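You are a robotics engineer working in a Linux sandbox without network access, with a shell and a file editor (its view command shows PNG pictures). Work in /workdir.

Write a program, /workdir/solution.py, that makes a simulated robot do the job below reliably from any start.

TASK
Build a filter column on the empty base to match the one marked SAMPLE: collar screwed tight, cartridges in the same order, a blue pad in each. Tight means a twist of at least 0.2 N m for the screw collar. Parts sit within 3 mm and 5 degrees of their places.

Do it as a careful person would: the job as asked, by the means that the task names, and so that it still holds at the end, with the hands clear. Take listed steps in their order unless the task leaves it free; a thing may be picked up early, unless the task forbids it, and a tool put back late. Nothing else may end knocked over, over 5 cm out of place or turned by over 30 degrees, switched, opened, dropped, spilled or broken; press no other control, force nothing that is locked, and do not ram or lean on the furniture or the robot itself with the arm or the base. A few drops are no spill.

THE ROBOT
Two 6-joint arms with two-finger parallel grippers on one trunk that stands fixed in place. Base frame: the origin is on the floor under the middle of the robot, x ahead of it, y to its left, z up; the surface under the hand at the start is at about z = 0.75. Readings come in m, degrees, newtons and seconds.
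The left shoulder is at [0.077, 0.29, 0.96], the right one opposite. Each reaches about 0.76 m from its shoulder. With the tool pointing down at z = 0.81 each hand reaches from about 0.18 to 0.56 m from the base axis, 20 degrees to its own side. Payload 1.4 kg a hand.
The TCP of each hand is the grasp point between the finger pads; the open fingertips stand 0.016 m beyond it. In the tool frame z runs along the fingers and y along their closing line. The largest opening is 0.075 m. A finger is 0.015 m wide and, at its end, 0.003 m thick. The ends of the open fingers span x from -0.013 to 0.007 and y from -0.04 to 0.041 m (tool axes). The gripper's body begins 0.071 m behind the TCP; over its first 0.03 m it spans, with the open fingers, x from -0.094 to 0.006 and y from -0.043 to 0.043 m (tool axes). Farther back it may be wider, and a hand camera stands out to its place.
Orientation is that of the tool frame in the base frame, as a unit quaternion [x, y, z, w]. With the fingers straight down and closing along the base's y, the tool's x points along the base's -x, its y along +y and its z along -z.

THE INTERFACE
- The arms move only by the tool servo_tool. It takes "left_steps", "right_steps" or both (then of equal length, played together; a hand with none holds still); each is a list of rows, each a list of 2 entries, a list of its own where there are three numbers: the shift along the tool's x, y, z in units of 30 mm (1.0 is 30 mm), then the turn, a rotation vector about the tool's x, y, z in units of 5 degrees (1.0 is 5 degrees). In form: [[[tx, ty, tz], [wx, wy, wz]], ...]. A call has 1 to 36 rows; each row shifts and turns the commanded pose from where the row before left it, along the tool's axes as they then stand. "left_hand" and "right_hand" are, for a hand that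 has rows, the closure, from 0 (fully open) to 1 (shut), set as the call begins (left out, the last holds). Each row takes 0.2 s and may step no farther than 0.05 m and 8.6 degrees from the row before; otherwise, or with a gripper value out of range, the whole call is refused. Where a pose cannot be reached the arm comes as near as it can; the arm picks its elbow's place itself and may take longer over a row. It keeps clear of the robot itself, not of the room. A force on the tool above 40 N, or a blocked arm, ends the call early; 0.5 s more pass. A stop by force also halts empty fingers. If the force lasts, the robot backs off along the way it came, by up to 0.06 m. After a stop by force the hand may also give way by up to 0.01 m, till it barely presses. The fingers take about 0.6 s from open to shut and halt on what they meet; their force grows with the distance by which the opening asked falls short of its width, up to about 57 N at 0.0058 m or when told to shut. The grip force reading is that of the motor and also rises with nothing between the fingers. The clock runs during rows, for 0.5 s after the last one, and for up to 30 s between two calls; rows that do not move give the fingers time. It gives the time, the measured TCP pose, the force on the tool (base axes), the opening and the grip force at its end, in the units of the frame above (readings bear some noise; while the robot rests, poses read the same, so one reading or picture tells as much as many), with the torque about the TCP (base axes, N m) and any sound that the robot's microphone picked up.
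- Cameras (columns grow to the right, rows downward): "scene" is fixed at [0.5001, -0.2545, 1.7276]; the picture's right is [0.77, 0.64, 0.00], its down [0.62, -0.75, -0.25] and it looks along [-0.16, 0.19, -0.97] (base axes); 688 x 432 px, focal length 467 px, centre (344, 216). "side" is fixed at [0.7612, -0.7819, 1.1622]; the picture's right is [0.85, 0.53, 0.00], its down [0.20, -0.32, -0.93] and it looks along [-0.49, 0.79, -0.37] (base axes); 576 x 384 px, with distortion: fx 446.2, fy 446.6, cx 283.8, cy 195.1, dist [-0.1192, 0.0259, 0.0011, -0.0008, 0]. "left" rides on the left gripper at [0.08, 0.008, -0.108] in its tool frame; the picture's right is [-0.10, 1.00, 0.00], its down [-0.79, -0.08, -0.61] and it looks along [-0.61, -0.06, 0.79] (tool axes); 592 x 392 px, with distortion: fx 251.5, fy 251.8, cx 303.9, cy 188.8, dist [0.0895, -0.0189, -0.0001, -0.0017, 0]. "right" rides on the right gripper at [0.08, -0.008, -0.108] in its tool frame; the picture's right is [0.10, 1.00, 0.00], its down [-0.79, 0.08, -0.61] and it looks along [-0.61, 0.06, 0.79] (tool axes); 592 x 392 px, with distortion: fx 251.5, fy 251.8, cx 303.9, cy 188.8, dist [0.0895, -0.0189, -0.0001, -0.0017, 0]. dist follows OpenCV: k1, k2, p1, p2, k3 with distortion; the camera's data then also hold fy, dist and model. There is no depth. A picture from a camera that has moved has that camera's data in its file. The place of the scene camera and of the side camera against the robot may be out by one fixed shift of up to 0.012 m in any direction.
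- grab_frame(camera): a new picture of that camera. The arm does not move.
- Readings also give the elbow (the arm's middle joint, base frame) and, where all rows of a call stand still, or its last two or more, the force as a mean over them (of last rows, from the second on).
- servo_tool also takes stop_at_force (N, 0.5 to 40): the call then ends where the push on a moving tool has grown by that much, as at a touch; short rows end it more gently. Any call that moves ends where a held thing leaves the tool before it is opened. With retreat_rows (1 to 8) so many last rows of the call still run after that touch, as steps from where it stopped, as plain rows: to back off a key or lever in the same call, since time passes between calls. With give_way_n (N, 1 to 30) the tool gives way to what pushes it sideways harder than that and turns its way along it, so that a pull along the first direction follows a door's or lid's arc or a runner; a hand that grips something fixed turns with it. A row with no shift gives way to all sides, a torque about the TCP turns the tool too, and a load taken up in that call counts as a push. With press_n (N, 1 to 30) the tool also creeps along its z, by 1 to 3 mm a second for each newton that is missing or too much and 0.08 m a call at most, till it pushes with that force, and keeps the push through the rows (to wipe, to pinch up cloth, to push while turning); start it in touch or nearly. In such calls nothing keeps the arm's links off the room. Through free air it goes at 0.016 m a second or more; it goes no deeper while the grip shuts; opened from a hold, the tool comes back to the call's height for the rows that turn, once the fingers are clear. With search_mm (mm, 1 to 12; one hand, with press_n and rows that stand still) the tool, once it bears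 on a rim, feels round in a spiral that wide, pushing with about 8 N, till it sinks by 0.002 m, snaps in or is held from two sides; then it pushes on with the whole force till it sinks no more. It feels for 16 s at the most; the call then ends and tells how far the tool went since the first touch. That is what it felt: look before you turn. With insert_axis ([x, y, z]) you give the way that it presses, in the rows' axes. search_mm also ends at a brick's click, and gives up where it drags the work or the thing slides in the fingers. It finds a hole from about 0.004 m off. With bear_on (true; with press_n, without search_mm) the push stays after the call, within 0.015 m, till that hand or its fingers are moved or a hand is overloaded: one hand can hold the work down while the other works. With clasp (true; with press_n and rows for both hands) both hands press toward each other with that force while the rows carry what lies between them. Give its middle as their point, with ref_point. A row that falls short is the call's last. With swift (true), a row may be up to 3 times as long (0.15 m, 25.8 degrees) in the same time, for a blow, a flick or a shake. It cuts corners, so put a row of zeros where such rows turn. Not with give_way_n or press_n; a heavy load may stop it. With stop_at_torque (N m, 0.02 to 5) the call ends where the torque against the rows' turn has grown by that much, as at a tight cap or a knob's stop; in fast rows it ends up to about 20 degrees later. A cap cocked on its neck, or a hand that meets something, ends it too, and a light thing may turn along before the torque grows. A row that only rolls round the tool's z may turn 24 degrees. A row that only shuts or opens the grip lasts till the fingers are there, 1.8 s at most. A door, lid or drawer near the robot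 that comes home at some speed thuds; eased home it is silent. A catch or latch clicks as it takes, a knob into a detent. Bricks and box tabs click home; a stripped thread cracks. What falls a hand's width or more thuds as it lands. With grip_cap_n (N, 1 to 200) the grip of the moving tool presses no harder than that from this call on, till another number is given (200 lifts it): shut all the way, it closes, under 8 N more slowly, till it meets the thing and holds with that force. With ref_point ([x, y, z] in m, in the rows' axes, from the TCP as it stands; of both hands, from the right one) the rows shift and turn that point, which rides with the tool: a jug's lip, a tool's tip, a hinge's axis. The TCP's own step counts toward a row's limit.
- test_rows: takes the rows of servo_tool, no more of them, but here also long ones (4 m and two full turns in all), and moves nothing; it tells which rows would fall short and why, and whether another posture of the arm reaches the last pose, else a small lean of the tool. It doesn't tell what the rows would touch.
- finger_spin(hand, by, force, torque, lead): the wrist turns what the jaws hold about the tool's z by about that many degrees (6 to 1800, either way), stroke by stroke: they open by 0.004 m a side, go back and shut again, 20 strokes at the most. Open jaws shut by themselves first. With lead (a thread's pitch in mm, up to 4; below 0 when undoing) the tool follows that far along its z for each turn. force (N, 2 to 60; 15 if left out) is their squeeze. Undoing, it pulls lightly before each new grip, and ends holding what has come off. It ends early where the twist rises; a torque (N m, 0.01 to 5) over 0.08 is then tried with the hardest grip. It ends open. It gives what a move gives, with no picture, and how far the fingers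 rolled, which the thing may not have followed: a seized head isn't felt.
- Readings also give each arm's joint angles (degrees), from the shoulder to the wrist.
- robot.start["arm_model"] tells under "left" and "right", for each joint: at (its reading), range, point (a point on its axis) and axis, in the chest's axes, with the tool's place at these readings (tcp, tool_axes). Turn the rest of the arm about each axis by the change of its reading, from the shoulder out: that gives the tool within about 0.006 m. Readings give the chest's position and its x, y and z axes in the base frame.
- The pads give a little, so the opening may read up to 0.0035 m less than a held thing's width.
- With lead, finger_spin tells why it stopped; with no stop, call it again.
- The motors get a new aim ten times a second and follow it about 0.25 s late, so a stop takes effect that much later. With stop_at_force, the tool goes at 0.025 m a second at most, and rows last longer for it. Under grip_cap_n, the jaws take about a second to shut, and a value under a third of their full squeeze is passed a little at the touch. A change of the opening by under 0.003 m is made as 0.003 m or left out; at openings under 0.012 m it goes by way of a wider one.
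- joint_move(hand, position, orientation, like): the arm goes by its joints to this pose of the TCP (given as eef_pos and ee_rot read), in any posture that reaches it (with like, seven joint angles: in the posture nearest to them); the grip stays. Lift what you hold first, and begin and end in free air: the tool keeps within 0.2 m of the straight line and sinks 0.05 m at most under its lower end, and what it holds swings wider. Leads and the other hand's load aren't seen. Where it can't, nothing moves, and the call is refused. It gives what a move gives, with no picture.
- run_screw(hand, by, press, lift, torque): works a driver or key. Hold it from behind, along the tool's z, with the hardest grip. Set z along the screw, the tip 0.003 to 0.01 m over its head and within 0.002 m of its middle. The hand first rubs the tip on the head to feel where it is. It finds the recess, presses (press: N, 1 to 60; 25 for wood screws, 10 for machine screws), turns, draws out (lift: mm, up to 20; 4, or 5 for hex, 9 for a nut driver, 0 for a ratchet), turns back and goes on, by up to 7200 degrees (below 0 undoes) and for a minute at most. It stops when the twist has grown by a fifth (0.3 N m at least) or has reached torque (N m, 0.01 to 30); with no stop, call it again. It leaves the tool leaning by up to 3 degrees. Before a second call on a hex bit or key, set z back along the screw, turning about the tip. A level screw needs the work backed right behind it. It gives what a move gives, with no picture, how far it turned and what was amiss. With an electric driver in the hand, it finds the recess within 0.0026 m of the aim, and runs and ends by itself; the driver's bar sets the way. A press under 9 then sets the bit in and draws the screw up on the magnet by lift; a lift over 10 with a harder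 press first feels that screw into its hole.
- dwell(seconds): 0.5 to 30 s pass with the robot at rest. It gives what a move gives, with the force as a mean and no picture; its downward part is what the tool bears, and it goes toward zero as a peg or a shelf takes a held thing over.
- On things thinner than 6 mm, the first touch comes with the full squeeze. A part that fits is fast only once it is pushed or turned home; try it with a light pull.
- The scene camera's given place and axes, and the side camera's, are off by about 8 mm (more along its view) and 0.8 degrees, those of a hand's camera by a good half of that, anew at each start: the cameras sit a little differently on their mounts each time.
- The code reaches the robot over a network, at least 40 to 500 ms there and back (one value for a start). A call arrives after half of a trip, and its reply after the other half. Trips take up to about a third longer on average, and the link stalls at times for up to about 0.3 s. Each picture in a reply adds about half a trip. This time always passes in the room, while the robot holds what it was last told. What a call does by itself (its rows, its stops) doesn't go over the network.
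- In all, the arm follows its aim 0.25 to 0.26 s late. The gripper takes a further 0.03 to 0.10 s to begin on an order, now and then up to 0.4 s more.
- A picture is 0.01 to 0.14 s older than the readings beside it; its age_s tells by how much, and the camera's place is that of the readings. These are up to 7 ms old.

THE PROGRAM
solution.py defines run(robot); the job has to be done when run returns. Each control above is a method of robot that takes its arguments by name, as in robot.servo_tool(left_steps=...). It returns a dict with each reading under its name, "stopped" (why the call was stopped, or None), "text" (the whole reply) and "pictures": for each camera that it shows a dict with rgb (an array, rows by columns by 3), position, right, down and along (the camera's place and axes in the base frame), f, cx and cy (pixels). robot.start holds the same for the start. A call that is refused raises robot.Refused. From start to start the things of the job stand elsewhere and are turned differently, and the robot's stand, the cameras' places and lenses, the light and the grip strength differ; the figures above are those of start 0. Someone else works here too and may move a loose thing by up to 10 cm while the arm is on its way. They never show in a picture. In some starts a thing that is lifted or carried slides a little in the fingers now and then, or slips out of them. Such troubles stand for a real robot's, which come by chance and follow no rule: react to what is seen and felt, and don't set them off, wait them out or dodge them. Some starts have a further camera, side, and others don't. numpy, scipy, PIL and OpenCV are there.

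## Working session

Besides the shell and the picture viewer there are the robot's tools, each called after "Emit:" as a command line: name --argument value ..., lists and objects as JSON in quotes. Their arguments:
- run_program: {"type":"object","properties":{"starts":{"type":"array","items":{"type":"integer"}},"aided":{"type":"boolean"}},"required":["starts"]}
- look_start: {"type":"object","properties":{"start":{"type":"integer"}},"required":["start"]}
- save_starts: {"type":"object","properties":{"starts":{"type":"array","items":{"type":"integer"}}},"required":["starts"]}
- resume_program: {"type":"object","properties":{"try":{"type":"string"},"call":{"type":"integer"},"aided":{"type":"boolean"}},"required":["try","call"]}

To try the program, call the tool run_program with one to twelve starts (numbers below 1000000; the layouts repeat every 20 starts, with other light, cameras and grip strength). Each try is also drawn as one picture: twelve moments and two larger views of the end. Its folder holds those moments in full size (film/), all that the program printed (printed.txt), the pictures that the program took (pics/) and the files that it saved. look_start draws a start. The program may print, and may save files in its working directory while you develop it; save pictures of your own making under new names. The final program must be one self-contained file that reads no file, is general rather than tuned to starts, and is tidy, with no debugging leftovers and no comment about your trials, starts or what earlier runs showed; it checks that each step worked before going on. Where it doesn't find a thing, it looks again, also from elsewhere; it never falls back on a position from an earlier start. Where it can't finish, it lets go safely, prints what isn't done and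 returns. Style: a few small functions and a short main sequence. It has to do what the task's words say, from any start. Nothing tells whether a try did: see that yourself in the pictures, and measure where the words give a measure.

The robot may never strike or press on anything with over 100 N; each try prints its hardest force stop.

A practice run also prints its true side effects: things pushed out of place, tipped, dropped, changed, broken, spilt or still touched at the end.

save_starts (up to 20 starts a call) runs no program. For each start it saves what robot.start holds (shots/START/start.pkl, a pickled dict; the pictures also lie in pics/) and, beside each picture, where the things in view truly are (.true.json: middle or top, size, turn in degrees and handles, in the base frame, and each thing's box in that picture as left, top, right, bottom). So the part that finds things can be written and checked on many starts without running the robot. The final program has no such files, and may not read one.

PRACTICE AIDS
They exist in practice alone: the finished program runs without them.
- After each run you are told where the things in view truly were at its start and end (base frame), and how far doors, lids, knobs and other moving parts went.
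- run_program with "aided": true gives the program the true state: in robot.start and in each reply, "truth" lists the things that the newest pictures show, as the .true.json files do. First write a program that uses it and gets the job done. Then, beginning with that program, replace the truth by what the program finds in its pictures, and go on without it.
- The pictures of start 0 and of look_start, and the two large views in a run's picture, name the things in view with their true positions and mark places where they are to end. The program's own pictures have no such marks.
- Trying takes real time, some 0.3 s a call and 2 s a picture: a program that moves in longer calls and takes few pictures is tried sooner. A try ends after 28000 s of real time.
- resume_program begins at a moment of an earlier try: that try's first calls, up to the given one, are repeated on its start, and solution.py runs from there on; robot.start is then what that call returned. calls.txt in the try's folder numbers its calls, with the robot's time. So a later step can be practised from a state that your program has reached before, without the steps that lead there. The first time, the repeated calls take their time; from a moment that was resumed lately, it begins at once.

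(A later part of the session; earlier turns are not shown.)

```bash
cd /workdir; sed -n 450,900p solution.py
```

```text
            except self.robot.Refused as refusal:
                return str(refusal)
            self.aim = part[-1]
            if self.reply["stopped"]:
                self.aim, self.strain = self.reading, np.zeros(6)
                return self.reply["stopped"]
        return None

    def insist(self, aims, opening=None, **options):
        stopped = self.send(aims, opening, **options)
        if stopped:
            raise Trouble(f"the {self.name} arm was stopped: {stopped}")

    def sync(self):
        """Sets the robot's aim to where the arm is. Rows alone let it drift from the aim that is kept here."""
        T, like = self.forward(self.reading)[0], np.insert(np.degrees(self.reading), 2, 0)
        aim, turned = self.reading, Rotation.from_matrix(T[:3, :3]).as_quat()
        try:
            self.take(self.robot.joint_move(hand=self.name, position=T[:3, 3].tolist(), orientation=turned.tolist(), like=like.tolist()))
        except self.robot.Refused:
            return
        self.aim, self.strain = aim, np.zeros(6)

    def aims_for(self, path, share=0.9):
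        """Motor aims for a path of true angles: each joint is led by as much as its friction holds it back."""
        path, anchor, leads = np.asarray(path), self.q, []
        friction = self.friction(path)
        lead = np.clip(self.aim - self.strain - self.reading, -0.7 * friction[0], 0.7 * friction[0])
        for q, band in zip(path, friction):
            moved = np.abs(q - anchor) > np.radians(0.04)
            lead, anchor = np.where(moved, np.sign(q - anchor) * share * band, lead), np.where(moved, q, anchor)
            leads.append(lead)
        return path - self.bend(path, np.tanh(2 * np.array(leads) / friction)) + leads

    def paced(self, curve):
        """Rows along a finely sampled curve of joint vectors."""
        gone = np.r_[0, np.cumsum(self.strides(curve))]
        return np.stack([np.interp(gone[-1] * eased(int(1.5 * gone[-1]) + 3), gone, joint) for joint in curve.T], 1)

    def sweep(self, goal):
        """A path that is straight in joint space."""
        return self.paced(np.linspace(self.q, goal, 20))

    def through(self, poses):
        """The path that takes the tool through these poses."""
        path, reached = self.joints_for(np.array(poses), self.q)
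        if not reached.all():
            raise Trouble(f"the {self.name} arm cannot reach there")
        return path

    def line(self, T, step=0.006):
        """A path that takes the tool straight to T."""
        here = self.T
        change = offset(T, here)
        count = int(max(np.linalg.norm(change[:3]) / step, np.linalg.norm(change[3:]) / (4 * step))) + 3
        return self.through([nudged(here, change * share) for share in eased(count)])

    def follow(self, path, opening=None):
        self.insist(self.aims_for(path), opening)

    def jacobian_at(self, point, q):
        """How a point of the tool and the tool's turn follow the joints."""
        T, jacobian, _ = self.forward(q)
        lever = cross_matrix(T[..., :3, :3] @ point)
        return np.concatenate([jacobian[..., :3, :] - lever @ jacobian[..., 3:, :], jacobian[..., 3:, :]], -2)

    def wrist_step(self, T, point):
        """The wrist's share of the way that takes a point of the tool to where it is at T; the shoulder does the rest."""
        error = np.r_[apply(T, point) - apply(self.T, point), offset(T, self.T)[3:]]
        slope = self.jacobian_at(point, self.q)[:, [1, 3, 4, 5]]
        weight, cost = 1 / np.array([0.0002] * 3 + [0.03] * 3), 1 / np.radians([90, 3, 2, 1])
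        step = np.linalg.solve(slope.T * weight ** 2 @ slope + np.diag(cost ** 2), slope.T * weight ** 2 @ error)
        return step[1:], np.linalg.norm(error[:2] - slope[:2, 0] * error[2] / slope[2, 0])

    def kick(self, step, boost):
        """Turns the wrist joints by a small step. A brief overshoot of the aim does that without their sticking and jumping."""
        size = np.abs(step)
        kick = np.sign(step) * np.minimum(self.DEAD + boost + np.minimum(2 * size, size + 0.02), 0.07) * (size > 0.001)
        rest, band = self.reading.copy(), 0.7 * self.friction(self.reading)[1]
        rest[1] += np.clip(self.aim[1] - rest[1], -band, band)
        self.insist([rest + np.r_[0, 0, 0, kick], rest + np.r_[0, 0, 0, step]])

    def lift(self, height, point):
        """Raises or lowers the shoulder's aim by that much at the point, and lets the other joints rest."""
        step = height / self.jacobian_at(point, self.q)[2, 1]
        way, aim = np.sign(step), self.reading.copy()
        aim[1] += step + way * max(way * (self.aim[1] - aim[1]), 0.75 * self.friction(aim)[1])
        self.insist(np.linspace(self.aim, aim, 3 + int(abs(height) / 0.004))[1:])

    def descend(self, T, point, depth=0.0, slack=0.0005, touch=0.002):
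        """Takes a point of the tool down to where it is at T, and on by depth, or till it bears on something.

        Above the height touch the wrist keeps it within slack of its way. Returns how high over its place it ends.
        """
        def height(q=None):
            return (apply(self.pose_at(self.q if q is None else q), point) - apply(T, point))[2]

        if height() < 0.005 and self.wrist_step(T, point)[1] > 2 * slack:
            self.lift(0.008 - height(), point)
        kicks, boost, free, gliding, heights = 0, np.zeros(3), self.q, self.friction(self.reading)[1], []
        for _ in range(60):
            before, (step, miss) = self.q, self.wrist_step(T, point)
            if height() > touch and miss > slack * (1 + kicks / 10):
                self.kick(step, boost)
                boost = np.where((np.abs(step) > 0.002) & ((self.q - before)[3:] * step < 0.3 * step ** 2), boost + 0.004, 0.5 * boost)
                kicks, free = kicks + 1, self.q
                continue
            given_way = height() - height(np.r_[free[0], before[1], free[2:]])
            straining = self.aim[1] - self.reading[1] - gliding
            bearing = max(given_way / 0.002, straining / np.radians(1.1))
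            heights.append(height())
            stalled = len(heights) > 6 and heights[-7] - heights[-1] < 0.001
            if height() < 0.0007 - depth or bearing > (1 if height() < 0.003 else 1.8) or stalled:
                break
            self.lift(-np.clip(0.6 * (height() + depth), 0.0015, 0.0025 if height() < 0.008 else 0.004), point)
            if self.q[1] - before[1] > 0.003:
                gliding = self.aim[1] - self.reading[1]
            free = self.q if height() > 0.003 else free
        return height()

    def press(self, path, point, force, share=0.8):
        """Follows a path while a point of the tool comes to bear down with force, or with what the wrist stands. Returns that."""
        aims = self.aims_for(path, share)
        give = -self.jacobian_at(point, np.asarray(path))[:, 2] / self.STIFFNESS
        force = min(force, np.radians(8) / np.abs(give).max())
        ramp = np.minimum(np.arange(1, len(aims) + 1) / 4, 1)[:, None]
        strain = ramp * give * force + (1 - ramp) * self.strain
        self.strain = strain[-1]
        self.insist(aims + strain)
        return force

    def relax(self):
        self.strain = np.zeros(6)
        self.insist(np.linspace(self.aim, self.reading, 3 + int(np.abs(self.aim - self.reading).max() / 0.04))[1:])

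    def grip(self, opening, squeeze=60):
        self.send([self.aim] * (6 if squeeze < 8 else 3), opening, grip_cap_n=squeeze)

    def look(self):
        view = View(self.robot.grab_frame(camera=self.name)["pictures"][self.name])
        self.mounts.append(np.linalg.inv(self.forward(self.reading)[0]) @ view.given)
        self.mount = nudged(self.mount, np.median(offset(np.array(self.mounts), self.mount), 0))
        self.rest = np.eye(4)
        view.located = self.calibration.locate(self, view)
        self.rest = view.T @ np.linalg.inv(self.camera_pose(view)[0])
        view.tool = view.T @ np.linalg.inv(self.lens)
        return view


# ---------------------------------------------------------------- the round parts

class Kind:
    """The shape and colour of a round part. Lengths are in mm from the middle of its underside.

    solids: the cylinders (radius, top) that cover it.
    rings: its circular edges (radius, height, the side that shows: 1 near, -1 far, 0 both).
    walls: its straight flanks (radius, height, radius, height).
    face, tint: a circle (radius, height) on it, and the least and most brightness and blueness there.
    grip: width, height of the fingertips, length of finger that overlaps, squeeze (N).
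    foot: the radius of its underside, and how deep that enters the part below.
    least: the score from which its outline counts as seen by a hand's camera.
    share: how much of the face has to show that tint.
    """

    def __init__(self, name, solids, rings, walls, face, tint, grip=None, foot=(0, 0), least=0.8, share=0.75):
        self.name, self.rings, self.walls, self.face, self.tint = name, rings, walls, face, tint
        self.least, self.share = least, share
        self.blue = tint[1][0] > 0
        self.solids, (self.foot, self.sink) = np.array(solids) / 1000, np.array(foot) / 1000
        self.radius, self.height = self.solids.max(0)
        if grip:
            self.width, self.tips, self.overlap = np.array(grip[:3]) / 1000
            self.squeeze = grip[3]


BLUE, WHITE = ((0.2, 0.9), (0.2, 0.7)), ((0.75, 2.0), (-0.07, 0.09))
COLLAR = Kind("collar", [(29, 14), (21, 22)],
              [(20.7, 21.7, 0), (18.3, 21.4, -1), (28.6, 13.8, 0), (29, 1, 1), (11.5, 14, 1), (11.5, 11, -1), (21, 14, 1), (18.2, 14, -1)],
              [(29, 1, 29, 13)], (25, 14), BLUE, (58, 3, 6, 50), (29, 6), 1.35)
CARTRIDGE = Kind("cartridge", [(21, 44)],
                 [(20.7, 43.6, 0), (18.8, 43.6, 0), (21, 13.7, 1), (20.7, 8, 1), (17.8, 0.3, 1), (16.8, 26, -1)],
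                 [(21, 9, 21, 43), (21, 8.5, 21, 13.5), (17.8, 1, 17.8, 5)], (5, 26), ((0.0, 1.2), (-0.16, 0.07)), (42, 16, 12, 40), (17.8, 8))
PAD = Kind("pad", [(17.5, 8)], [(17.5, 8, 0), (17.5, 0, 1)], [(17.5, 1, 17.5, 7)], (10, 8), ((0.45, 1.2), (0.1, 0.42)), (35, 3, 3, 4), (17.5, 18), 1.4)
HOPPER = Kind("hopper", [(29, 38)], [(28.8, 37.7, 0), (27, 37.7, 0), (17.8, 0.3, 1)],
              [(29, 26, 29, 37), (20.7, 9, 28.5, 23.5)], (23, 36), ((0.1, 0.9), (0.2, 0.7)), (58, 21, 9, 25), (17.8, 8), 1.8)
COVER = Kind("cover", [(29, 9), (8, 24)], [(28.8, 8.5, -1), (29, 6, 1), (7.3, 23.8, 0), (7.5, 9, 1)],
             [(7.5, 10, 7.5, 23)], (17, 9), WHITE, (15, 12, 6, 30), (26.5, 6), 0.95)
STACK = [(COLLAR, 46), (CARTRIDGE, 60), (CARTRIDGE, 96), (CARTRIDGE, 132), (CARTRIDGE, 168), (HOPPER, 204), (COVER, 236)]


def column_of(count):
    """The base with the lowest count parts of the stack on it."""
    solids, rings, walls = [(52, 10), (26, 56)], [(50.7, 10, 0), (51.8, 8.5, 1), (52, 1.5, 1), (25.3, 10, 0)], [(25.4, 12, 25.4, 46)]
    if not count:
        rings += [(26, 49, 1), (26, 53, 1), (25, 56.3, -1)]
    for level, (kind, z) in enumerate(STACK[:count], 1):
        solids += [(1000 * radius, 1000 * top + z) for radius, top in kind.solids]
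        rings += [(r, h + z, side if level == count else 1) for r, h, side in kind.rings if level == count or r > 20]
        walls += [(r0, z0 + z, r1, z1 + z) for r0, z0, r1, z1 in kind.walls]
    return Kind("column", solids, rings, walls, (39, 10), ((0.3, 1.6), (-0.08, 0.12)), share=0.5 - 0.05 * count)


SAMPLE = column_of(len(STACK))
SAMPLE.solids[0] = 0.056, 0.045


class Thing:
    def __init__(self, kind, position):
        self.kind, self.T = kind, pose(position=position)
        self.colour, self.score, self.seen_from, self.doubts = None, 0, np.inf, 0

    @property
    def found(self):
        return np.isfinite(self.position).all()

    @property
    def position(self):
        return self.T[:3, 3]

    def hulls(self, margin=0.003):
        """Sets of points whose hulls together cover the thing."""
        return [apply(self.T, np.vstack([circle(radius + margin, z) for z in (max(top - 0.05, 0), top)])) for radius, top in self.kind.solids]


def circle(radius, height, count=12):
    angle = np.arange(count) * 2 * np.pi / count
    return np.c_[radius * np.cos(angle), radius * np.sin(angle), np.full(count, height)]


def outline(kind, eye):
    """Points on the outline of a part as seen from eye, and the outline's direction there, in the part's frame."""
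    points, along = [], []
    for radius, height, side in kind.rings:
        openness = 1 if side > 0 else np.clip(3 * abs(eye[2] - height / 1000) / np.linalg.norm(eye), 0.25, 1)
        out = circle(1, 0, int(3 * radius * openness))
        out = out[side * (out @ eye - radius / 1000) >= 0]
        points.append((out * radius + height * UP) / 1000)
        along.append(np.cross(UP, out))
    for r0, z0, r1, z1 in kind.walls:
        spread = np.arccos(np.clip((r0 + (1000 * eye[2] - z0) * (r1 - r0) / (z1 - z0)) / (1000 * np.hypot(*eye[:2])), -1, 1))
        count = int((z1 - z0) / 2 * min(3 * np.hypot(*eye[:2]) / np.linalg.norm(eye), 1) + 1) * (0 < spread < np.pi)
        for angle in np.arctan2(eye[1], eye[0]) + np.array([-spread, spread]):
            out = np.array([np.cos(angle), np.sin(angle), 0])
            ends = (out * r0 + z0 * UP) / 1000, (out * r1 + z1 * UP) / 1000
            points.append(np.linspace(*ends, count))
            along.append(np.tile(ends[1] - ends[0], (count, 1)))
    along = np.vstack(along)
    return np.vstack(points), along / np.linalg.norm(along, axis=1, keepdims=True)


def edge_field(rgb, blur):
    """How clearly an edge runs through each pixel, as a vector at twice the angle of its normal."""
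    image = cv2.GaussianBlur(np.log(rgb.astype(np.float32) + 20), (0, 0), blur)
    grey = image.mean(2, keepdims=True)
    field = 0
    for channels, floor in ((grey, 0.02), (image - grey, 0.015)):
        gx, gy = (cv2.Scharr(channels, -1, *d, scale=1 / 32).reshape(channels.shape) for d in ((1, 0), (0, 1)))
        xx, yy, xy = (gx * gx).sum(2), (gy * gy).sum(2), (gx * gy).sum(2)
        field = field + np.dstack([xx - yy, 2 * xy]) / (cv2.GaussianBlur(xx + yy, (0, 0), 2.5 * blur) + (floor / blur) ** 2)[..., None]
    return field


def outline_scores(view, kind, T, changes, blur):
    """How well the picture's edges follow the part's outline, for each small change of its pose T."""
    if blur not in view.edges:
        view.edges[blur] = edge_field(view.rgb, blur)
    points, along = outline(kind, apply(np.linalg.inv(T), view.T[:3, 3]))
    points, along = points @ T[:3, :3].T, along @ T[:3, :3].T
    way = view.project(T[:3, 3] + points + 0.001 * along) - view.project(T[:3, 3] + points)
    double = 2 * np.arctan2(way[:, 1], way[:, 0])
    moved = T[:3, 3] + changes[:, None, :3] + points @ np.swapaxes(turn(changes[:, 3:]), 1, 2)
    pixels = view.project(moved)
    field, shown = sample(view.edges[blur], pixels), sample(view.shown, pixels)
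    return -(shown * (field[..., 0] * np.cos(double) + field[..., 1] * np.sin(double))).sum(1) / np.maximum(shown.sum(1), 0.5 * len(points))


def fit_outline(views, kind, T, spread, pull=0.0):
    """The pose near T whose outline fits the views best, and its score. The rows of spread span the freedom."""
    random, spread = np.random.default_rng(0), np.asarray(spread)
    best, shape = np.zeros(len(spread)), np.eye(len(spread))
    for count, blur in [(1500, 1.6), (400, 1.6)] + [(250, 0.8)] * 6:
        tries = np.vstack([best, best + random.normal(size=(count, len(best))) @ shape.T])
        score = np.mean([outline_scores(view, kind, nudged(T, best @ spread), (tries - best) @ spread, blur) for view in views], 0)
        order = np.argsort(pull * (tries ** 2).sum(1) - score)[:12]
        best, value = tries[order[0]], score[order[0]]
        near = tries[order] - best
        shape = np.linalg.cholesky(near.T @ near / 12 + 0.04 * shape @ shape.T)
    return nudged(T, best @ spread), value


# ---------------------------------------------------------------- finding things

GRID = 0.002
FLOOR = np.eye(6)[:2]


def tint_of(colours):
    """Brightness, blueness and greenness of colours that are given as shares of white."""
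    r, g, b = np.moveaxis(colours, -1, 0)
    return np.stack([(r + g + b) / 3, (b - r) / (r + g + b + 0.2), (2 * g - r - b) / (r + g + b + 0.2)], -1)


def colour_name(tint, dark):
    bright, blue, green = tint
    return "yellow" if blue < -0.09 else "green" if green > 0.055 else "black" if bright < dark else "white"


def around(image, radius, width=None):
    """The mean of a map over a disc, or over a ring of that width, about each of its points."""
    size = int(radius / GRID) + 3
    distance = GRID * np.hypot(*np.mgrid[-size:size + 1, -size:size + 1])
    kernel = (distance <= radius) if width is None else (np.abs(distance - radius) <= width / 2)
    return cv2.filter2D(image.astype(np.float32), -1, kernel / kernel.sum())


class Chart:
    """A view laid flat on the table: where it shows the cloth, and its colours against the cloth's white."""

    def __init__(self, view):
        self.view, self.eye = view, view.T[:3, 3]
        self.points, colours, self.seen = from_above(view, min(1.0, 2.6 * (self.eye[2] - TABLE)), GRID)
        self.seen &= sample(view.shown, view.project(self.points)) > 0.9
        marks = np.zeros(self.seen.shape)
        marks[self.cells(on_table(view.T, view.corners))] = 1
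        self.cloth = around(marks, 0.018) > 1e-4
        colours = cv2.GaussianBlur(colours, (0, 0), 1.0)
        grey = colours.mean(2)
        mean = around(grey, 0.009)
        spread = np.sqrt(np.maximum(around(grey * grey, 0.009) - mean ** 2, 0))
        near = around(marks, 0.012) > 1e-4
        self.white = self.spread_out(colours, near & (grey > mean + 0.8 * spread))
        self.pattern = spread / (self.spread_out(spread[..., None], near)[..., 0] + 1)
        self.tint = tint_of(colours / (self.white + 1))

    @staticmethod
    def spread_out(values, known):
        weighted = np.dstack([values * known[..., None], known]).astype(np.float32)
        weighted = cv2.blur(cv2.blur(weighted, (35, 35)), (35, 35)) + 0.01 * weighted.mean((0, 1)) + 1e-9
        return weighted[..., :-1] / weighted[..., -1:]

    def cells(self, points):
        """Where points appear in the chart, held within its border."""
        flat = self.eye + (points - self.eye) * (self.eye[2] - TABLE) / np.maximum(self.eye[2] - points[..., 2:], 1e-3)
        index = np.clip((flat - self.points[0, 0])[..., :2] / GRID, 0, np.array(self.seen.shape) - 1).round().astype(int)
        return index[..., 0], index[..., 1]

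    def blot(self, thing):
        """Leaves out what a thing covers."""
        for corners in thing.hulls() if thing.found else []:
            hull = cv2.convexHull(np.stack(self.cells(corners)[::-1], -1).astype(np.int32))
            self.seen = self.seen & (cv2.fillConvexPoly(np.ones(self.seen.shape, np.uint8), hull, 0) > 0)

    def bare(self, thing):
        """Whether plain cloth shows where the thing should be."""
        cells = self.cells(thing.position + circle(0.004, min(thing.kind.height, 0.026), 4))
        within = all(0 < index.min() and index.max() < size - 1 for index, size in zip(cells, self.seen.shape))
        return within and self.seen[cells].all() and self.cloth[cells].all() and self.pattern[cells].min() > 0.75

    def candidates(self, kind):
        """Places on the table where a part of this kind would match the colours, each with its outline's score."""
        radius, height = np.array(kind.face) / 1000
        if self.eye[2] < TABLE + height + 0.04:
            return []
        scale = (self.eye[2] - TABLE) / (self.eye[2] - TABLE - height)
        low, high = np.array(kind.tint).T
        match = self.seen & ((self.tint[..., :2] > low) & (self.tint[..., :2] < high)).all(2)
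        match &= (kind.blue | (self.pattern < 0.4)) & (self.tint[..., 2] < 0.1)
        good = around(match, radius * scale, 0.004) > kind.share
        good &= around(match, (kind.radius + 0.012) * scale, 0.004) < 0.3
        if kind.name == "column":
            good &= around(self.cloth, 0.03) < 0.1
        places = self.eye + (self.points[good] - self.eye) / scale - height * UP
        places = places[places[:, 0] < 0.78]
        places = places[around(self.cloth, kind.radius + 0.025, 0.02)[self.cells(places)] > 0.3]
        found = []
        tiles = (places[:, :2] // 0.05) @ [1, 1000]
        for tile in np.unique(tiles):
            here = places[tiles == tile]
            changes = np.c_[here - here.mean(0), np.zeros((len(here), 3))]
            scores = outline_scores(self.view, kind, pose(position=here.mean(0)), changes, 0.8 if self.eye[2] > 1.4 else 1.6)
            found.append((scores.max(), Thing(kind, here[scores.argmax()])))
        return found

    def detect(self, kinds, least=0.5):
        found = []
        for score, thing in sorted(sum(map(self.candidates, kinds), []), key=lambda entry: -entry[0]):
            alone = all(apart(thing.position, other.position) > 0.9 * (thing.kind.radius + other.kind.radius) for other in found)
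            if score > least and alone:
                thing.score, thing.seen_from = score, np.linalg.norm(thing.position - self.eye)
                found.append(thing)
        return found

    def band(self, position):
        """The tint of the band of the cartridge there, or None if the view does not show it well."""
        toward = self.eye - position
        out = circle(1, 0, 72)
        facing = 0.021 * out[out @ toward > 0.35 * np.hypot(*toward[:2])]
        pixels = self.view.project(position + np.vstack([facing + z * UP for z in (0.0095, 0.011, 0.0125)]))
        if np.linalg.norm(toward) > 0.34 or toward[2] > 2.2 * np.hypot(*toward[:2]) or sample(self.view.shown, pixels).mean() < 0.9:
            return None
        bright, blue, green = tint_of(sample(self.view.rgb, pixels) / self.white[self.cells(np.r_[position[:2], TABLE])]).T
        return np.array([np.percentile(bright, 25), np.median(blue), np.percentile(green, 70)])

    def colour(self, cartridge):
        """The colour of a loose cartridge. Its filling tells black from white better than the lettered band does."""
        band = self.band(cartridge.position)
        if band is not None:
            band[0] = (band[0] + np.median(self.tint[self.cells(cartridge.position + circle(0.006, 0.026))][:, 0])) / 2
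            return colour_name(band, 0.44)
        return None


# ---------------------------------------------------------------- keeping clear

OPEN = 0.075
PARK = np.radians([-50, -10, 125, 45, 90, 0])
YAWS, PITCHES = np.arange(-170, 171, 10), np.arange(15, 56, 5)
# Points on the hand camera's line of sight to the fingertips, in the tool frame.
SIGHT = np.linspace([0.02, 0, -0.005, 0], [0.065, 0, -0.08, 0], 5)


def hand_shape(opening):
    """Balls (x, y, z, radius) that cover the fingers, the gripper's body and its camera, in the tool frame."""
    finger = [(7, 3, 16), (-5, 3, 16), (8, 7, 0), (-18, 7, 0), (8, 12, -20), (-37, 12, -20), (8, 22, -42),
              (-30, 22, -42), (-62, 22, -42), (8, 38, -62), (-45, 38, -62), (-100, 38, -60)]
    balls = [(x, side * (500 * opening + y), z, 0) for x, thickness, z in finger for y in (0, thickness) for side in (-1, 1)]
    balls += [(x, y, -82, 22) for x in (-14, -76) for y in (-24, 24)] + [(-44, 0, -125, 50), (-44, 0, -175, 48)]
    balls += [(45, 0, -122, 8)] + [(88, y, -120, 16) for y in (-20, 20)]
    return np.array(balls) / 1000


def shape_of(arm):
    """Balls that cover the hand and what it holds."""
    if arm.held is None:
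        return hand_shape(arm.gap)
    points = np.vstack([circle(arm.held.kind.radius, z, 8) for z in (0, arm.held.kind.height)])
    return np.vstack([hand_shape(arm.gap), np.c_[apply(arm.hold, points), np.zeros(16)]])


def distance_from(things, points):
    """How far each point lies outside the nearest of the things."""
    distance = np.full(points.shape[:-1], np.inf)
    for thing in things:
        radial = np.hypot(points[..., 0] - thing.position[0], points[..., 1] - thing.position[1])
        for radius, top in thing.kind.solids:
            beside, above = radial - radius, points[..., 2] - thing.position[2] - top
            distance = np.minimum(distance, np.where((beside > 0) & (above > 0), np.hypot(beside, above), np.maximum(beside, above)))
    return distance


def clearance(arm, q, balls, things, dip=0.0):
```

```bash
cd /workdir; sed -n 900,1300p solution.py
```

```text
def clearance(arm, q, balls, things, dip=0.0):
    """For each joint vector, the least distance of the balls and the forearm from the things, the table, the
    robot's stand and the space high over the table's far side. The fingers may come nearer to the table by dip."""
    T, _, joints = arm.forward(q)
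    share = np.linspace(0, 1, 6)[:, None]
    forearm = joints[..., 2:3, :] * share + joints[..., 3:4, :] * (1 - share)
    points = apply(arm.foot(), np.concatenate([apply(T, balls[:, :3]), forearm, joints[..., 4:5, :]], -2))
    x, z, radii = points[..., 0], points[..., 2], np.r_[balls[:, 3], [0.042] * 7]
    distance = np.minimum(np.maximum(x - 0.17, z - 0.925), np.maximum(z - TABLE + dip * (radii == 0), 0.25 - x))
    return (np.min([distance, np.maximum(0.62 - x, 1.22 - z), distance_from(things, points)], 0) - radii).min(-1)


def upright(arm, q):
    """Whether what the hand holds stands about upright at these joint vectors."""
    return (arm.forward(q)[0] @ arm.hold)[..., 2, 2] > 0.88 if arm.held else np.ones(q.shape[:-1], bool)


def curve_between(arm, start, goal, things):
    """A smooth curve in joint space that keeps clear of the things, or None."""
    balls, random = shape_of(arm), np.random.default_rng(0)
    ends = clearance(arm, np.array([start, goal]), balls, things)
    t = np.linspace(0, 1, 201)[:, None]
    blend = np.hstack([(1 - t) ** 3, 3 * t * (1 - t) ** 2, 3 * t * t * (1 - t), t ** 3])
    for margin, count in ((0.05, 80), (0.03, 300), (0.015, 600)):
        bends = random.normal(size=(count, 2, 6)) * np.linspace(0, 0.8, count)[:, None, None] * [1, 1, 1, 0.3, 0.3, 0.3]
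        bends[..., 3] -= bends[..., 1] + bends[..., 2]
        bends[::2, 1] = bends[::2, 0]
        for bend in bends:
            handles = np.linspace(start, goal, 4)
            handles[1:3] = np.clip(handles[1:3] + bend, arm.limits[0] + 0.03, arm.limits[1] - 0.03)
            q = blend[::5] @ handles
            places = arm.forward(q)[0][:, :3, 3]
            gone = [np.linalg.norm(places - places[end], axis=1) for end in (0, -1)]
            needed = np.minimum(margin, np.minimum(ends[0] + 8 * margin * gone[0], ends[1] + 8 * margin * gone[1]) - 0.003)
            if upright(arm, q).all() and (clearance(arm, q, balls, things) > needed).all():
                return blend @ handles
    return None


def way_out(arm, q, things):
    """Small steps in joint space that lead from q to where there is more room."""
    balls, random, steps = shape_of(arm), np.random.default_rng(0), [q]
    for _ in range(40):
        near = np.clip(steps[-1] + random.normal(size=(100, 6)) * 0.006, *arm.limits)
        room = np.where(upright(arm, near), clearance(arm, near, balls, things), -1)
        steps.append(near[room.argmax()])
        if room.max() > 0.04:
            break
    return np.array(steps)


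def route(arm, goal, things):
    """A path in joint space to goal that keeps clear of the things and keeps a held part about upright."""
    curve = curve_between(arm, arm.q, goal, things)
    if curve is not None:
        return arm.paced(curve)
    out, back = way_out(arm, arm.q, things), way_out(arm, goal, things)[::-1]
    curve = curve_between(arm, out[-1], back[0], things)
    if curve is None:
        raise Trouble(f"the {arm.name} arm has no clear way")
    return np.vstack([out[1:], arm.paced(curve), back[1:]])


# ---------------------------------------------------------------- choosing how to stand the hand

def hold_of(kind, pitch):
    """The pose in the tool frame of an upright part that is gripped at this pitch."""
    axes, lean = tool_axes(0, pitch).T, np.radians(pitch)
    height = kind.tips + kind.overlap * np.cos(lean) + 0.005 * np.sin(lean)
    return pose(axes, [0.002, 0, 0.016 - kind.overlap] - height * axes[:, 2])


def pitch_of(hold):
    return np.degrees(np.arctan2(-hold[0, 2], -hold[2, 2]))


def tool_at(hold, position, yaw):
    """The tool's pose that stands the held part upright at position, with the hand heading toward yaw."""
    return pose(turn(np.radians([0, 0, yaw])), position) @ np.linalg.inv(hold)


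def opening_for(kind):
    return min(OPEN, kind.width + 0.025)


def stance_costs(arm, holds, position, opening, things, rises=(0,)):
    """For each hold and yaw, how awkward it is to have the part at position and at the rises above; inf if impossible."""
    T = np.array([[tool_at(hold, position, yaw) for yaw in YAWS] for hold in holds])
    cost, q = np.zeros(T.shape[:2]), None
    for rise in rises:
        q, reached = arm.joints_for(pose(position=rise * UP) @ T, q)
        _, _, elbow, nod, swing, roll = np.moveaxis(np.degrees(q), -1, 0)
        spare = np.min([0.65 * (elbow - 34), 86 - np.abs(nod), 72 - np.abs(swing - 90), 112 - np.abs(roll), 165 - elbow], 0)
        room = clearance(arm, q, hand_shape(opening), things, dip=0.03)
        awkward = np.maximum(1 - spare / 15, 0) ** 2 * 4 + np.maximum(1 - room / 0.022, 0) ** 2 * 8
        awkward += ((swing - 90) / 60) ** 2 + (roll / 90) ** 2
        cost = np.maximum(cost, np.where(reached & (spare > 0) & (room > 0.003), awkward, np.inf))
    q = arm.joints_for(pose(position=0.015 * UP) @ T, q)[0]
    return cost + 4 * np.clip(1 - clearance(arm, q, SIGHT, things, dip=0.03) / 0.015, 0, 1)


def best_carry(arms, kind, source, target, things):
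    """The cost, the arm, the hold and the yaw for taking a part from source to target."""
    holds, choices = [hold_of(kind, pitch) for pitch in PITCHES], []
    others = [thing for thing in things if np.linalg.norm(thing.position - source) > 0.001]
    around_target = [thing for thing in others if apart(thing.position, target) > 0.001]
    for rank, arm in enumerate(arms):
        taking = stance_costs(arm, holds, source, opening_for(kind), others, (0, 0.05))
        setting = stance_costs(arm, holds, target, opening_for(kind), around_target, (0, 0.04))
        cost = taking + (1.5 * setting.min(1) + (PITCHES / 35) ** 2)[:, None] + rank
        i, j = np.unravel_index(cost.argmin(), cost.shape)
        choices.append((cost[i, j], arm, holds[i], YAWS[j]))
    return min(choices, key=lambda choice: choice[0])


def vantage(arm, point, things, yaw=None, pitch=15, distances=(0.21, 0.27), rise=20):
    """A pose of the tool from which the hand's camera sees point beyond the fingers, rise degrees off the picture's middle."""
    sight = np.array([0, -np.sin(np.radians(rise)), np.cos(np.radians(rise))])
    holds = [pose(tool_axes(0, lean).T, apply(arm.lens, distance * sight)) for distance in distances for lean in PITCHES]
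    cost = stance_costs(arm, holds, point, OPEN, things) + 0.5 * np.repeat(np.arange(len(distances)), len(PITCHES))[:, None]
    cost += np.tile(np.abs(PITCHES - pitch) / 8, len(distances))[:, None] + (0 if yaw is None else np.abs(YAWS - yaw) / 25)
    eyes = np.array([[apply(tool_at(hold, point, heading), arm.lens[:3, 3]) for heading in YAWS] for hold in holds])
    others = [thing for thing in things if apart(thing.position, point) > 0.001]
    cost += 10 * np.clip(1 - distance_from(others, np.linspace(point, eyes, 20)).min(0) / 0.025, 0, 1)
    i, j = np.unravel_index(cost.argmin(), cost.shape)
    if np.isinf(cost[i, j]):
        raise Trouble(f"the {arm.name} hand has no place to look from")
    return tool_at(holds[i], point, YAWS[j])


# ---------------------------------------------------------------- the work place

LOOSE = [COLLAR, CARTRIDGE, PAD, HOPPER, COVER]
# Places (yaw, pitch, x, y, z) from which the right hand looks over the table; the left hand's are mirrored.
STATIONS = [(0, 5, 0.33, -0.3, 0.95), (60, 20, 0.4, -0.25, 0.92), (-20, 25, 0.4, -0.15, 0.9),
            (30, 35, 0.55, -0.2, 0.95), (70, 15, 0.4, -0.4, 1.0), (10, 15, 0.35, -0.2, 0.87)]


class Bench:
    """The arms, and what is known about the things on the table."""

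    def __init__(self, robot):
        self.robot, self.calibration = robot, Calibration()
        self.arms = [Arm(robot, name, self.calibration) for name in HANDS]
        self.sample, self.column = Thing(SAMPLE, [np.inf] * 3), Thing(column_of(0), [np.inf] * 3)
        self.loose, self.placed, self.level, self.axis = [], None, 0, None

    @property
    def things(self):
        return [thing for thing in [self.sample, self.column, self.placed] + self.loose if thing and thing.found]

    def top(self):
        """The column's top part."""
        kind, z = STACK[self.level - 1] if self.level else (self.column.kind, 0)
        return Thing(kind, self.column.position + z / 1000 * UP)

    def park(self, arm):
        """Folds an arm away, with what it holds upright."""
        goal = PARK.copy()
        goal[3] -= np.radians(pitch_of(arm.hold) - 20) if arm.held else 0
        if np.abs(arm.q - goal).max() > 0.15:
            arm.follow(route(arm, goal, self.things))

    def move(self, arm, T, opening=None):
        """Takes one hand to the pose T, with the other out of its way."""
        goal, reached = arm.joints_for(T)
        if not reached:
            raise Trouble(f"the {arm.name} arm cannot reach there")
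        for other in self.arms:
            if other is not arm:
                self.park(other)
        arm.follow(route(arm, goal, self.things), opening)

    def look(self, arm):
        view, balls = arm.look(), hand_shape(arm.gap)
        fingers = balls[balls[:, 3] == 0, :3]
        roots = fingers[fingers[:, 2] < -0.05]
        for points in (fingers[fingers[:, 1] > 0], fingers[fingers[:, 1] < 0], np.vstack([roots, roots - 0.04 * UP])):
            view.hide(apply(view.tool, points))
        return view

    def views_of(self, point, yaws, *stance):
        """Views of a point with either hand's camera, one after the other."""
        for yaw in yaws:
            for arm in self.arms if point[1] < 0.1 else self.arms[::-1]:
                try:
                    T = vantage(arm, point, self.things, yaw, *stance)
                except Trouble:
                    continue
                self.move(arm, T, OPEN)
                yield self.look(arm)

    def scene(self):
        view = View(self.robot.grab_frame(camera="scene")["pictures"]["scene"])
        view.corners = cloth_corners(view, 1.0)
        if self.calibration.scene is None:
            self.calibration.map_from(view)
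        view.T = self.calibration.scene_pose()
        return view

    def tour(self, arm):
        """Views from those of the arm's stations that are clear, drawn back a little where need be."""
        side, views = -np.sign(arm.points[0, 1]), []
        for yaw, pitch, x, y, z in STATIONS:
            poses = np.array([pose(tool_axes(side * yaw, pitch), [x - back, side * y, z]) for back in (0, 0.04, 0.08)])
            q, reached = arm.joints_for(poses)
            clear = poses[reached & (clearance(arm, q, hand_shape(OPEN), self.things) > 0.045)]
            if len(clear):
                self.move(arm, clear[0], OPEN)
                views.append(self.look(arm))
        return [view for view in views if view.located]

    def track(self, chart, thing, other):
        """Finds the sample or the column, or follows it if it has been moved."""
        here = outline_scores(chart.view, thing.kind, thing.T, np.zeros((1, 6)), 1.6)[0] if thing.found else 0
        chart = copy(chart)
        chart.blot(other)
        for new in chart.detect([thing.kind], max(0.7, here + 0.3)):
            if not thing.found or apart(new.position, thing.position) < min(0.13, apart(new.position, other.position)):
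                thing.T = new.T
                break

    def refresh(self, view):
        """Brings the list of things up to date with a view."""
        chart = Chart(view)
        self.track(chart, self.sample, self.column)
        self.track(chart, self.column, self.sample)
        for thing in filter(None, (self.sample, self.column, self.placed)):
            chart.blot(thing)
        self.loose = [thing for thing in self.loose if not chart.bare(thing)]
        for new in chart.detect(LOOSE):
            old = min(self.loose, key=lambda thing: apart(thing.position, new.position), default=None)
            sure = new.score > (0.6 if new.seen_from > 0.8 else new.kind.least if new.seen_from < 0.43 else np.inf)
            if old is None or apart(old.position, new.position) > 0.028:
                old = new
                self.loose += [new] * bool(sure)
            elif new.kind is old.kind:
                old.score = max(old.score, new.score)
                if new.seen_from < max(old.seen_from, 0.3) and (sure or old.seen_from > 0.5 or apart(old.position, new.position) < 0.008):
                    old.T, old.seen_from, old.doubts = new.T, new.seen_from, min(old.doubts, 1) if sure else old.doubts
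            elif sure and new.seen_from < 0.5 and (new.score > old.score or old.seen_from > 0.5 or old.doubts):
                old.kind, old.T, old.score, old.seen_from, old.doubts = new.kind, new.T, new.score, new.seen_from, 0
            old.colour = (chart.colour(old) or old.colour) if old.kind is CARTRIDGE else None
        return chart

    def survey(self):
        """Folds the arms away, finds the things and learns the errors of the cameras and arms."""
        for arm in self.arms:
            arm.follow(arm.sweep(np.r_[arm.q[0], PARK[1:]]), OPEN)
            arm.follow(arm.sweep(PARK))
        scene, views = self.scene(), []
        for arm in self.arms + [None]:
            self.sample.T[:3, 3], self.column.T[:3, 3], self.loose = np.inf, np.inf, []
            scene.T = self.calibration.scene_pose()
            self.refresh(scene)
            for view in views:
                self.calibration.refit(view)
                self.refresh(view)
            views += self.tour(arm) if arm else []
        self.calibration.fix_map()

    def search(self):
        """Looks again, from above and with both hands."""
        for arm in self.arms:
            self.park(arm)
        self.refresh(self.scene())
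        for arm in self.arms:
            for view in self.tour(arm):
                self.refresh(view)

    def comb(self, wanted):
        """Has a close look at what was only seen from afar, then at the table bit by bit, till wanted() finds something."""
        spots = [thing.position for thing in self.loose if thing.seen_from > 0.43 and thing.position[0] < 0.7]
        for spot in spots + [np.array([x, y, TABLE]) for x in (0.38, 0.58) for y in np.arange(-0.45, 0.4, 0.16)]:
            if wanted():
                break
            for view in islice(self.views_of(spot, (None,), 15, (0.27, 0.32)), 1):
                self.refresh(view)


def read_sample(bench):
    """The colours of the sample's cartridges, from the bottom up."""
    heights = [z / 1000 for kind, z in STACK if kind is CARTRIDGE]
    if not (bench.sample.found and bench.column.found):
        raise Trouble("the sample or the empty base is not in sight")
    for view in bench.views_of(bench.sample.position + 0.12 * UP, (None, -40, 40), 30, (0.24, 0.3), 8):
        T, score = fit_outline([view], SAMPLE, bench.sample.T, FLOOR * 0.005)
        chart = Chart(view)
        bands = [chart.band(T[:3, 3] + z * UP) for z in heights]
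        if score > 0.7 and all(band is not None for band in bands):
            plain = [band[0] for band in bands if colour_name(band, 0) == "white"] or [0]
            order = [colour_name(band, np.mean(plain)) for band in bands]
            if len(set(order)) == len(order) and np.ptp(plain) > 0.08:
                bench.sample.T = T
                return order
    raise Trouble("the sample's cartridges cannot be made out")


# ---------------------------------------------------------------- taking and setting down

SPACE = np.eye(6)[:3]
FINGERTIP = np.array([0.007, 0.0, 0.016])


def mouth(bench):
    return bench.column.position + bench.column.kind.height * UP


def seat(bench, sink):
    return pose(position=mouth(bench) - sink * UP)


def squared(hold):
    """A hold with the part's axis square to the closing line, as the fingers make it."""
    return pose(tool_axes(0, pitch_of(hold)).T, hold[:3, 3])


def in_fingers(arm):
    kind = arm.held.kind
    return -(0.012 if kind is PAD else 0.005) < arm.gap - kind.width < 0.004


def look_at_hold(bench, arm, fresh=False):
    """A view in which the held part has been found anew and is left out. A part that slides mostly sinks."""
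    view, thing = bench.look(arm), arm.held
    kind, hold = thing.kind, arm.hold
    if not in_fingers(arm):
        raise Trouble(f"the {kind.name} is not in the fingers")
    T = view.tool @ hold @ np.diag([1, min(1, arm.gap / kind.width) if kind is PAD else 1, 1, 1])
    across, up, none = view.tool[:3, 1], T[:3, 2], np.zeros(3)
    tilt = np.r_[np.cross(across, T[:3, 3] - view.tool[:3, 3]), across]
    if fresh:
        found = fit_outline([view], kind, T, [np.r_[0.002 * across, none], np.r_[0.0015 * up, none]], 0.01)[0]
        arm.middles.append(apply(np.linalg.inv(view.tool), found[:3, 3])[1])
        T = nudged(T, np.r_[(arm.middle - hold[1, 3]) * across, none])
    T, score = fit_outline([view], kind, T, [np.r_[0.003 * up, none]], 0.02)
    if fresh or score < 0.7 * thing.score:
        freedom = np.array([np.r_[0.0008 * np.cross(across, up), none], np.r_[0.001 * up, none], 0.025 * tilt])
        T, score = fit_outline([view], kind, T, freedom * (1 if fresh else 2), 0.03)
        thing.score = score
    arm.hold = squared(np.linalg.inv(view.tool) @ T)
    view.hide(apply(T, np.vstack([outline(kind, apply(np.linalg.inv(T), view.T[:3, 3]))[0], circle(kind.foot, 0)])))
    return view


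def refind(bench, arm, view, thing, spread):
    """A known thing's pose in a view, and its score. Its height is sure, so the arm's is set right by it."""
    for other in bench.loose:
        ahead = apply(np.linalg.inv(view.T), np.array([other.position, thing.position]))[:, 2]
        if apart(other.position, thing.position) > 0.02 and 0.04 < ahead[0] < ahead[1]:
            view.hide(np.vstack(other.hulls()))
    T, score = fit_outline([view], thing.kind, thing.T, np.diag([spread, spread, 0.001 if view.located else 0.003, 0, 0, 0])[:3], 0.015)
    error = T[2, 3] - thing.position[2]
    if score > 0.7 * thing.kind.least:
        arm.rest = raised(arm.rest, -error)
    return raised(T, -error), score


def find_askew(bench, view, kind):
    """The pose and the score of a part that has caught on the column's rim, with its foot dipping in on one side."""
    out, place = circle(1, 0, 16), seat(bench, kind.sink / 2)
    leans = np.vstack([np.c_[-shift * out, kind.sink / (2 * kind.foot) * np.cross(UP, out)] for shift in (0.002, 0.004, 0.006)])
    best = leans[outline_scores(view, kind, place, leans, 1.6).argmax()]
    return fit_outline([view], kind, nudged(place, best), np.diag([0.002, 0.002, 0.0015, 0.04, 0.04, 0])[:5], 0.02)


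def confirm(bench, arm, thing, yaw):
    """Has a close look at a loose thing; True if it is what and where it was taken to be."""
    kind, planned = thing.kind, thing.position.copy()
    bench.move(arm, vantage(arm, planned + kind.height * UP, bench.things, yaw + (-30, 30, 0, -60)[thing.doubts % 4], 20), OPEN)
    arm.sync()
    view = bench.look(arm)
    bench.refresh(view)
    fits = [(fit_outline([view], other, thing.T, FLOOR * 0.012), other) for other in ([COLLAR, HOPPER] if kind in (COLLAR, HOPPER) else [kind])]
    (T, score), seen = max(fits, key=lambda fit: fit[0][1])
    if not view.located or score < (0.7 if thing.doubts else 0.85) * seen.least:
        thing.doubts += 1
        return False
    thing.kind, thing.T = seen, T
    return thing in bench.loose and seen is kind and apart(T[:3, 3], planned) < 0.012


def take(bench, arm, thing, hold, yaw):
    """Grips a standing part and lifts it."""
    kind, hold = thing.kind, nudged(hold, [0, arm.middle, 0, 0, 0, 0])
    over = tool_at(hold, thing.position + (kind.height - kind.tips + 0.016) * UP, yaw)
    bench.move(arm, over, opening_for(kind))
    view = bench.look(arm)
    T, score = find_askew(bench, view, kind) if thing is bench.placed else refind(bench, arm, view, thing, 0.002)
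    if score < 0.7 * kind.least:
        bench.refresh(view)
        raise Trouble(f"the {kind.name} is not where it was")
    thing.T, goal = T, tool_at(hold, T[:3, 3] + (T[:3, 2] - UP) * (kind.tips + kind.overlap), yaw)
    arm.follow(arm.line(raised(goal, 0.012)))
    if arm.descend(goal, hold[:3, 3], slack=0.001) > 0.004:
        raise Trouble(f"the fingers do not get down beside the {kind.name}")
    arm.grip(0, kind.squeeze)
    arm.held, arm.hold = thing, squared(np.linalg.inv(arm.T) @ thing.T)
    arm.hold[1, 3] = arm.middle
    bench.loose = [other for other in bench.loose if other is not thing]
    arm.follow(arm.line(raised(arm.T, 0.05)))
```

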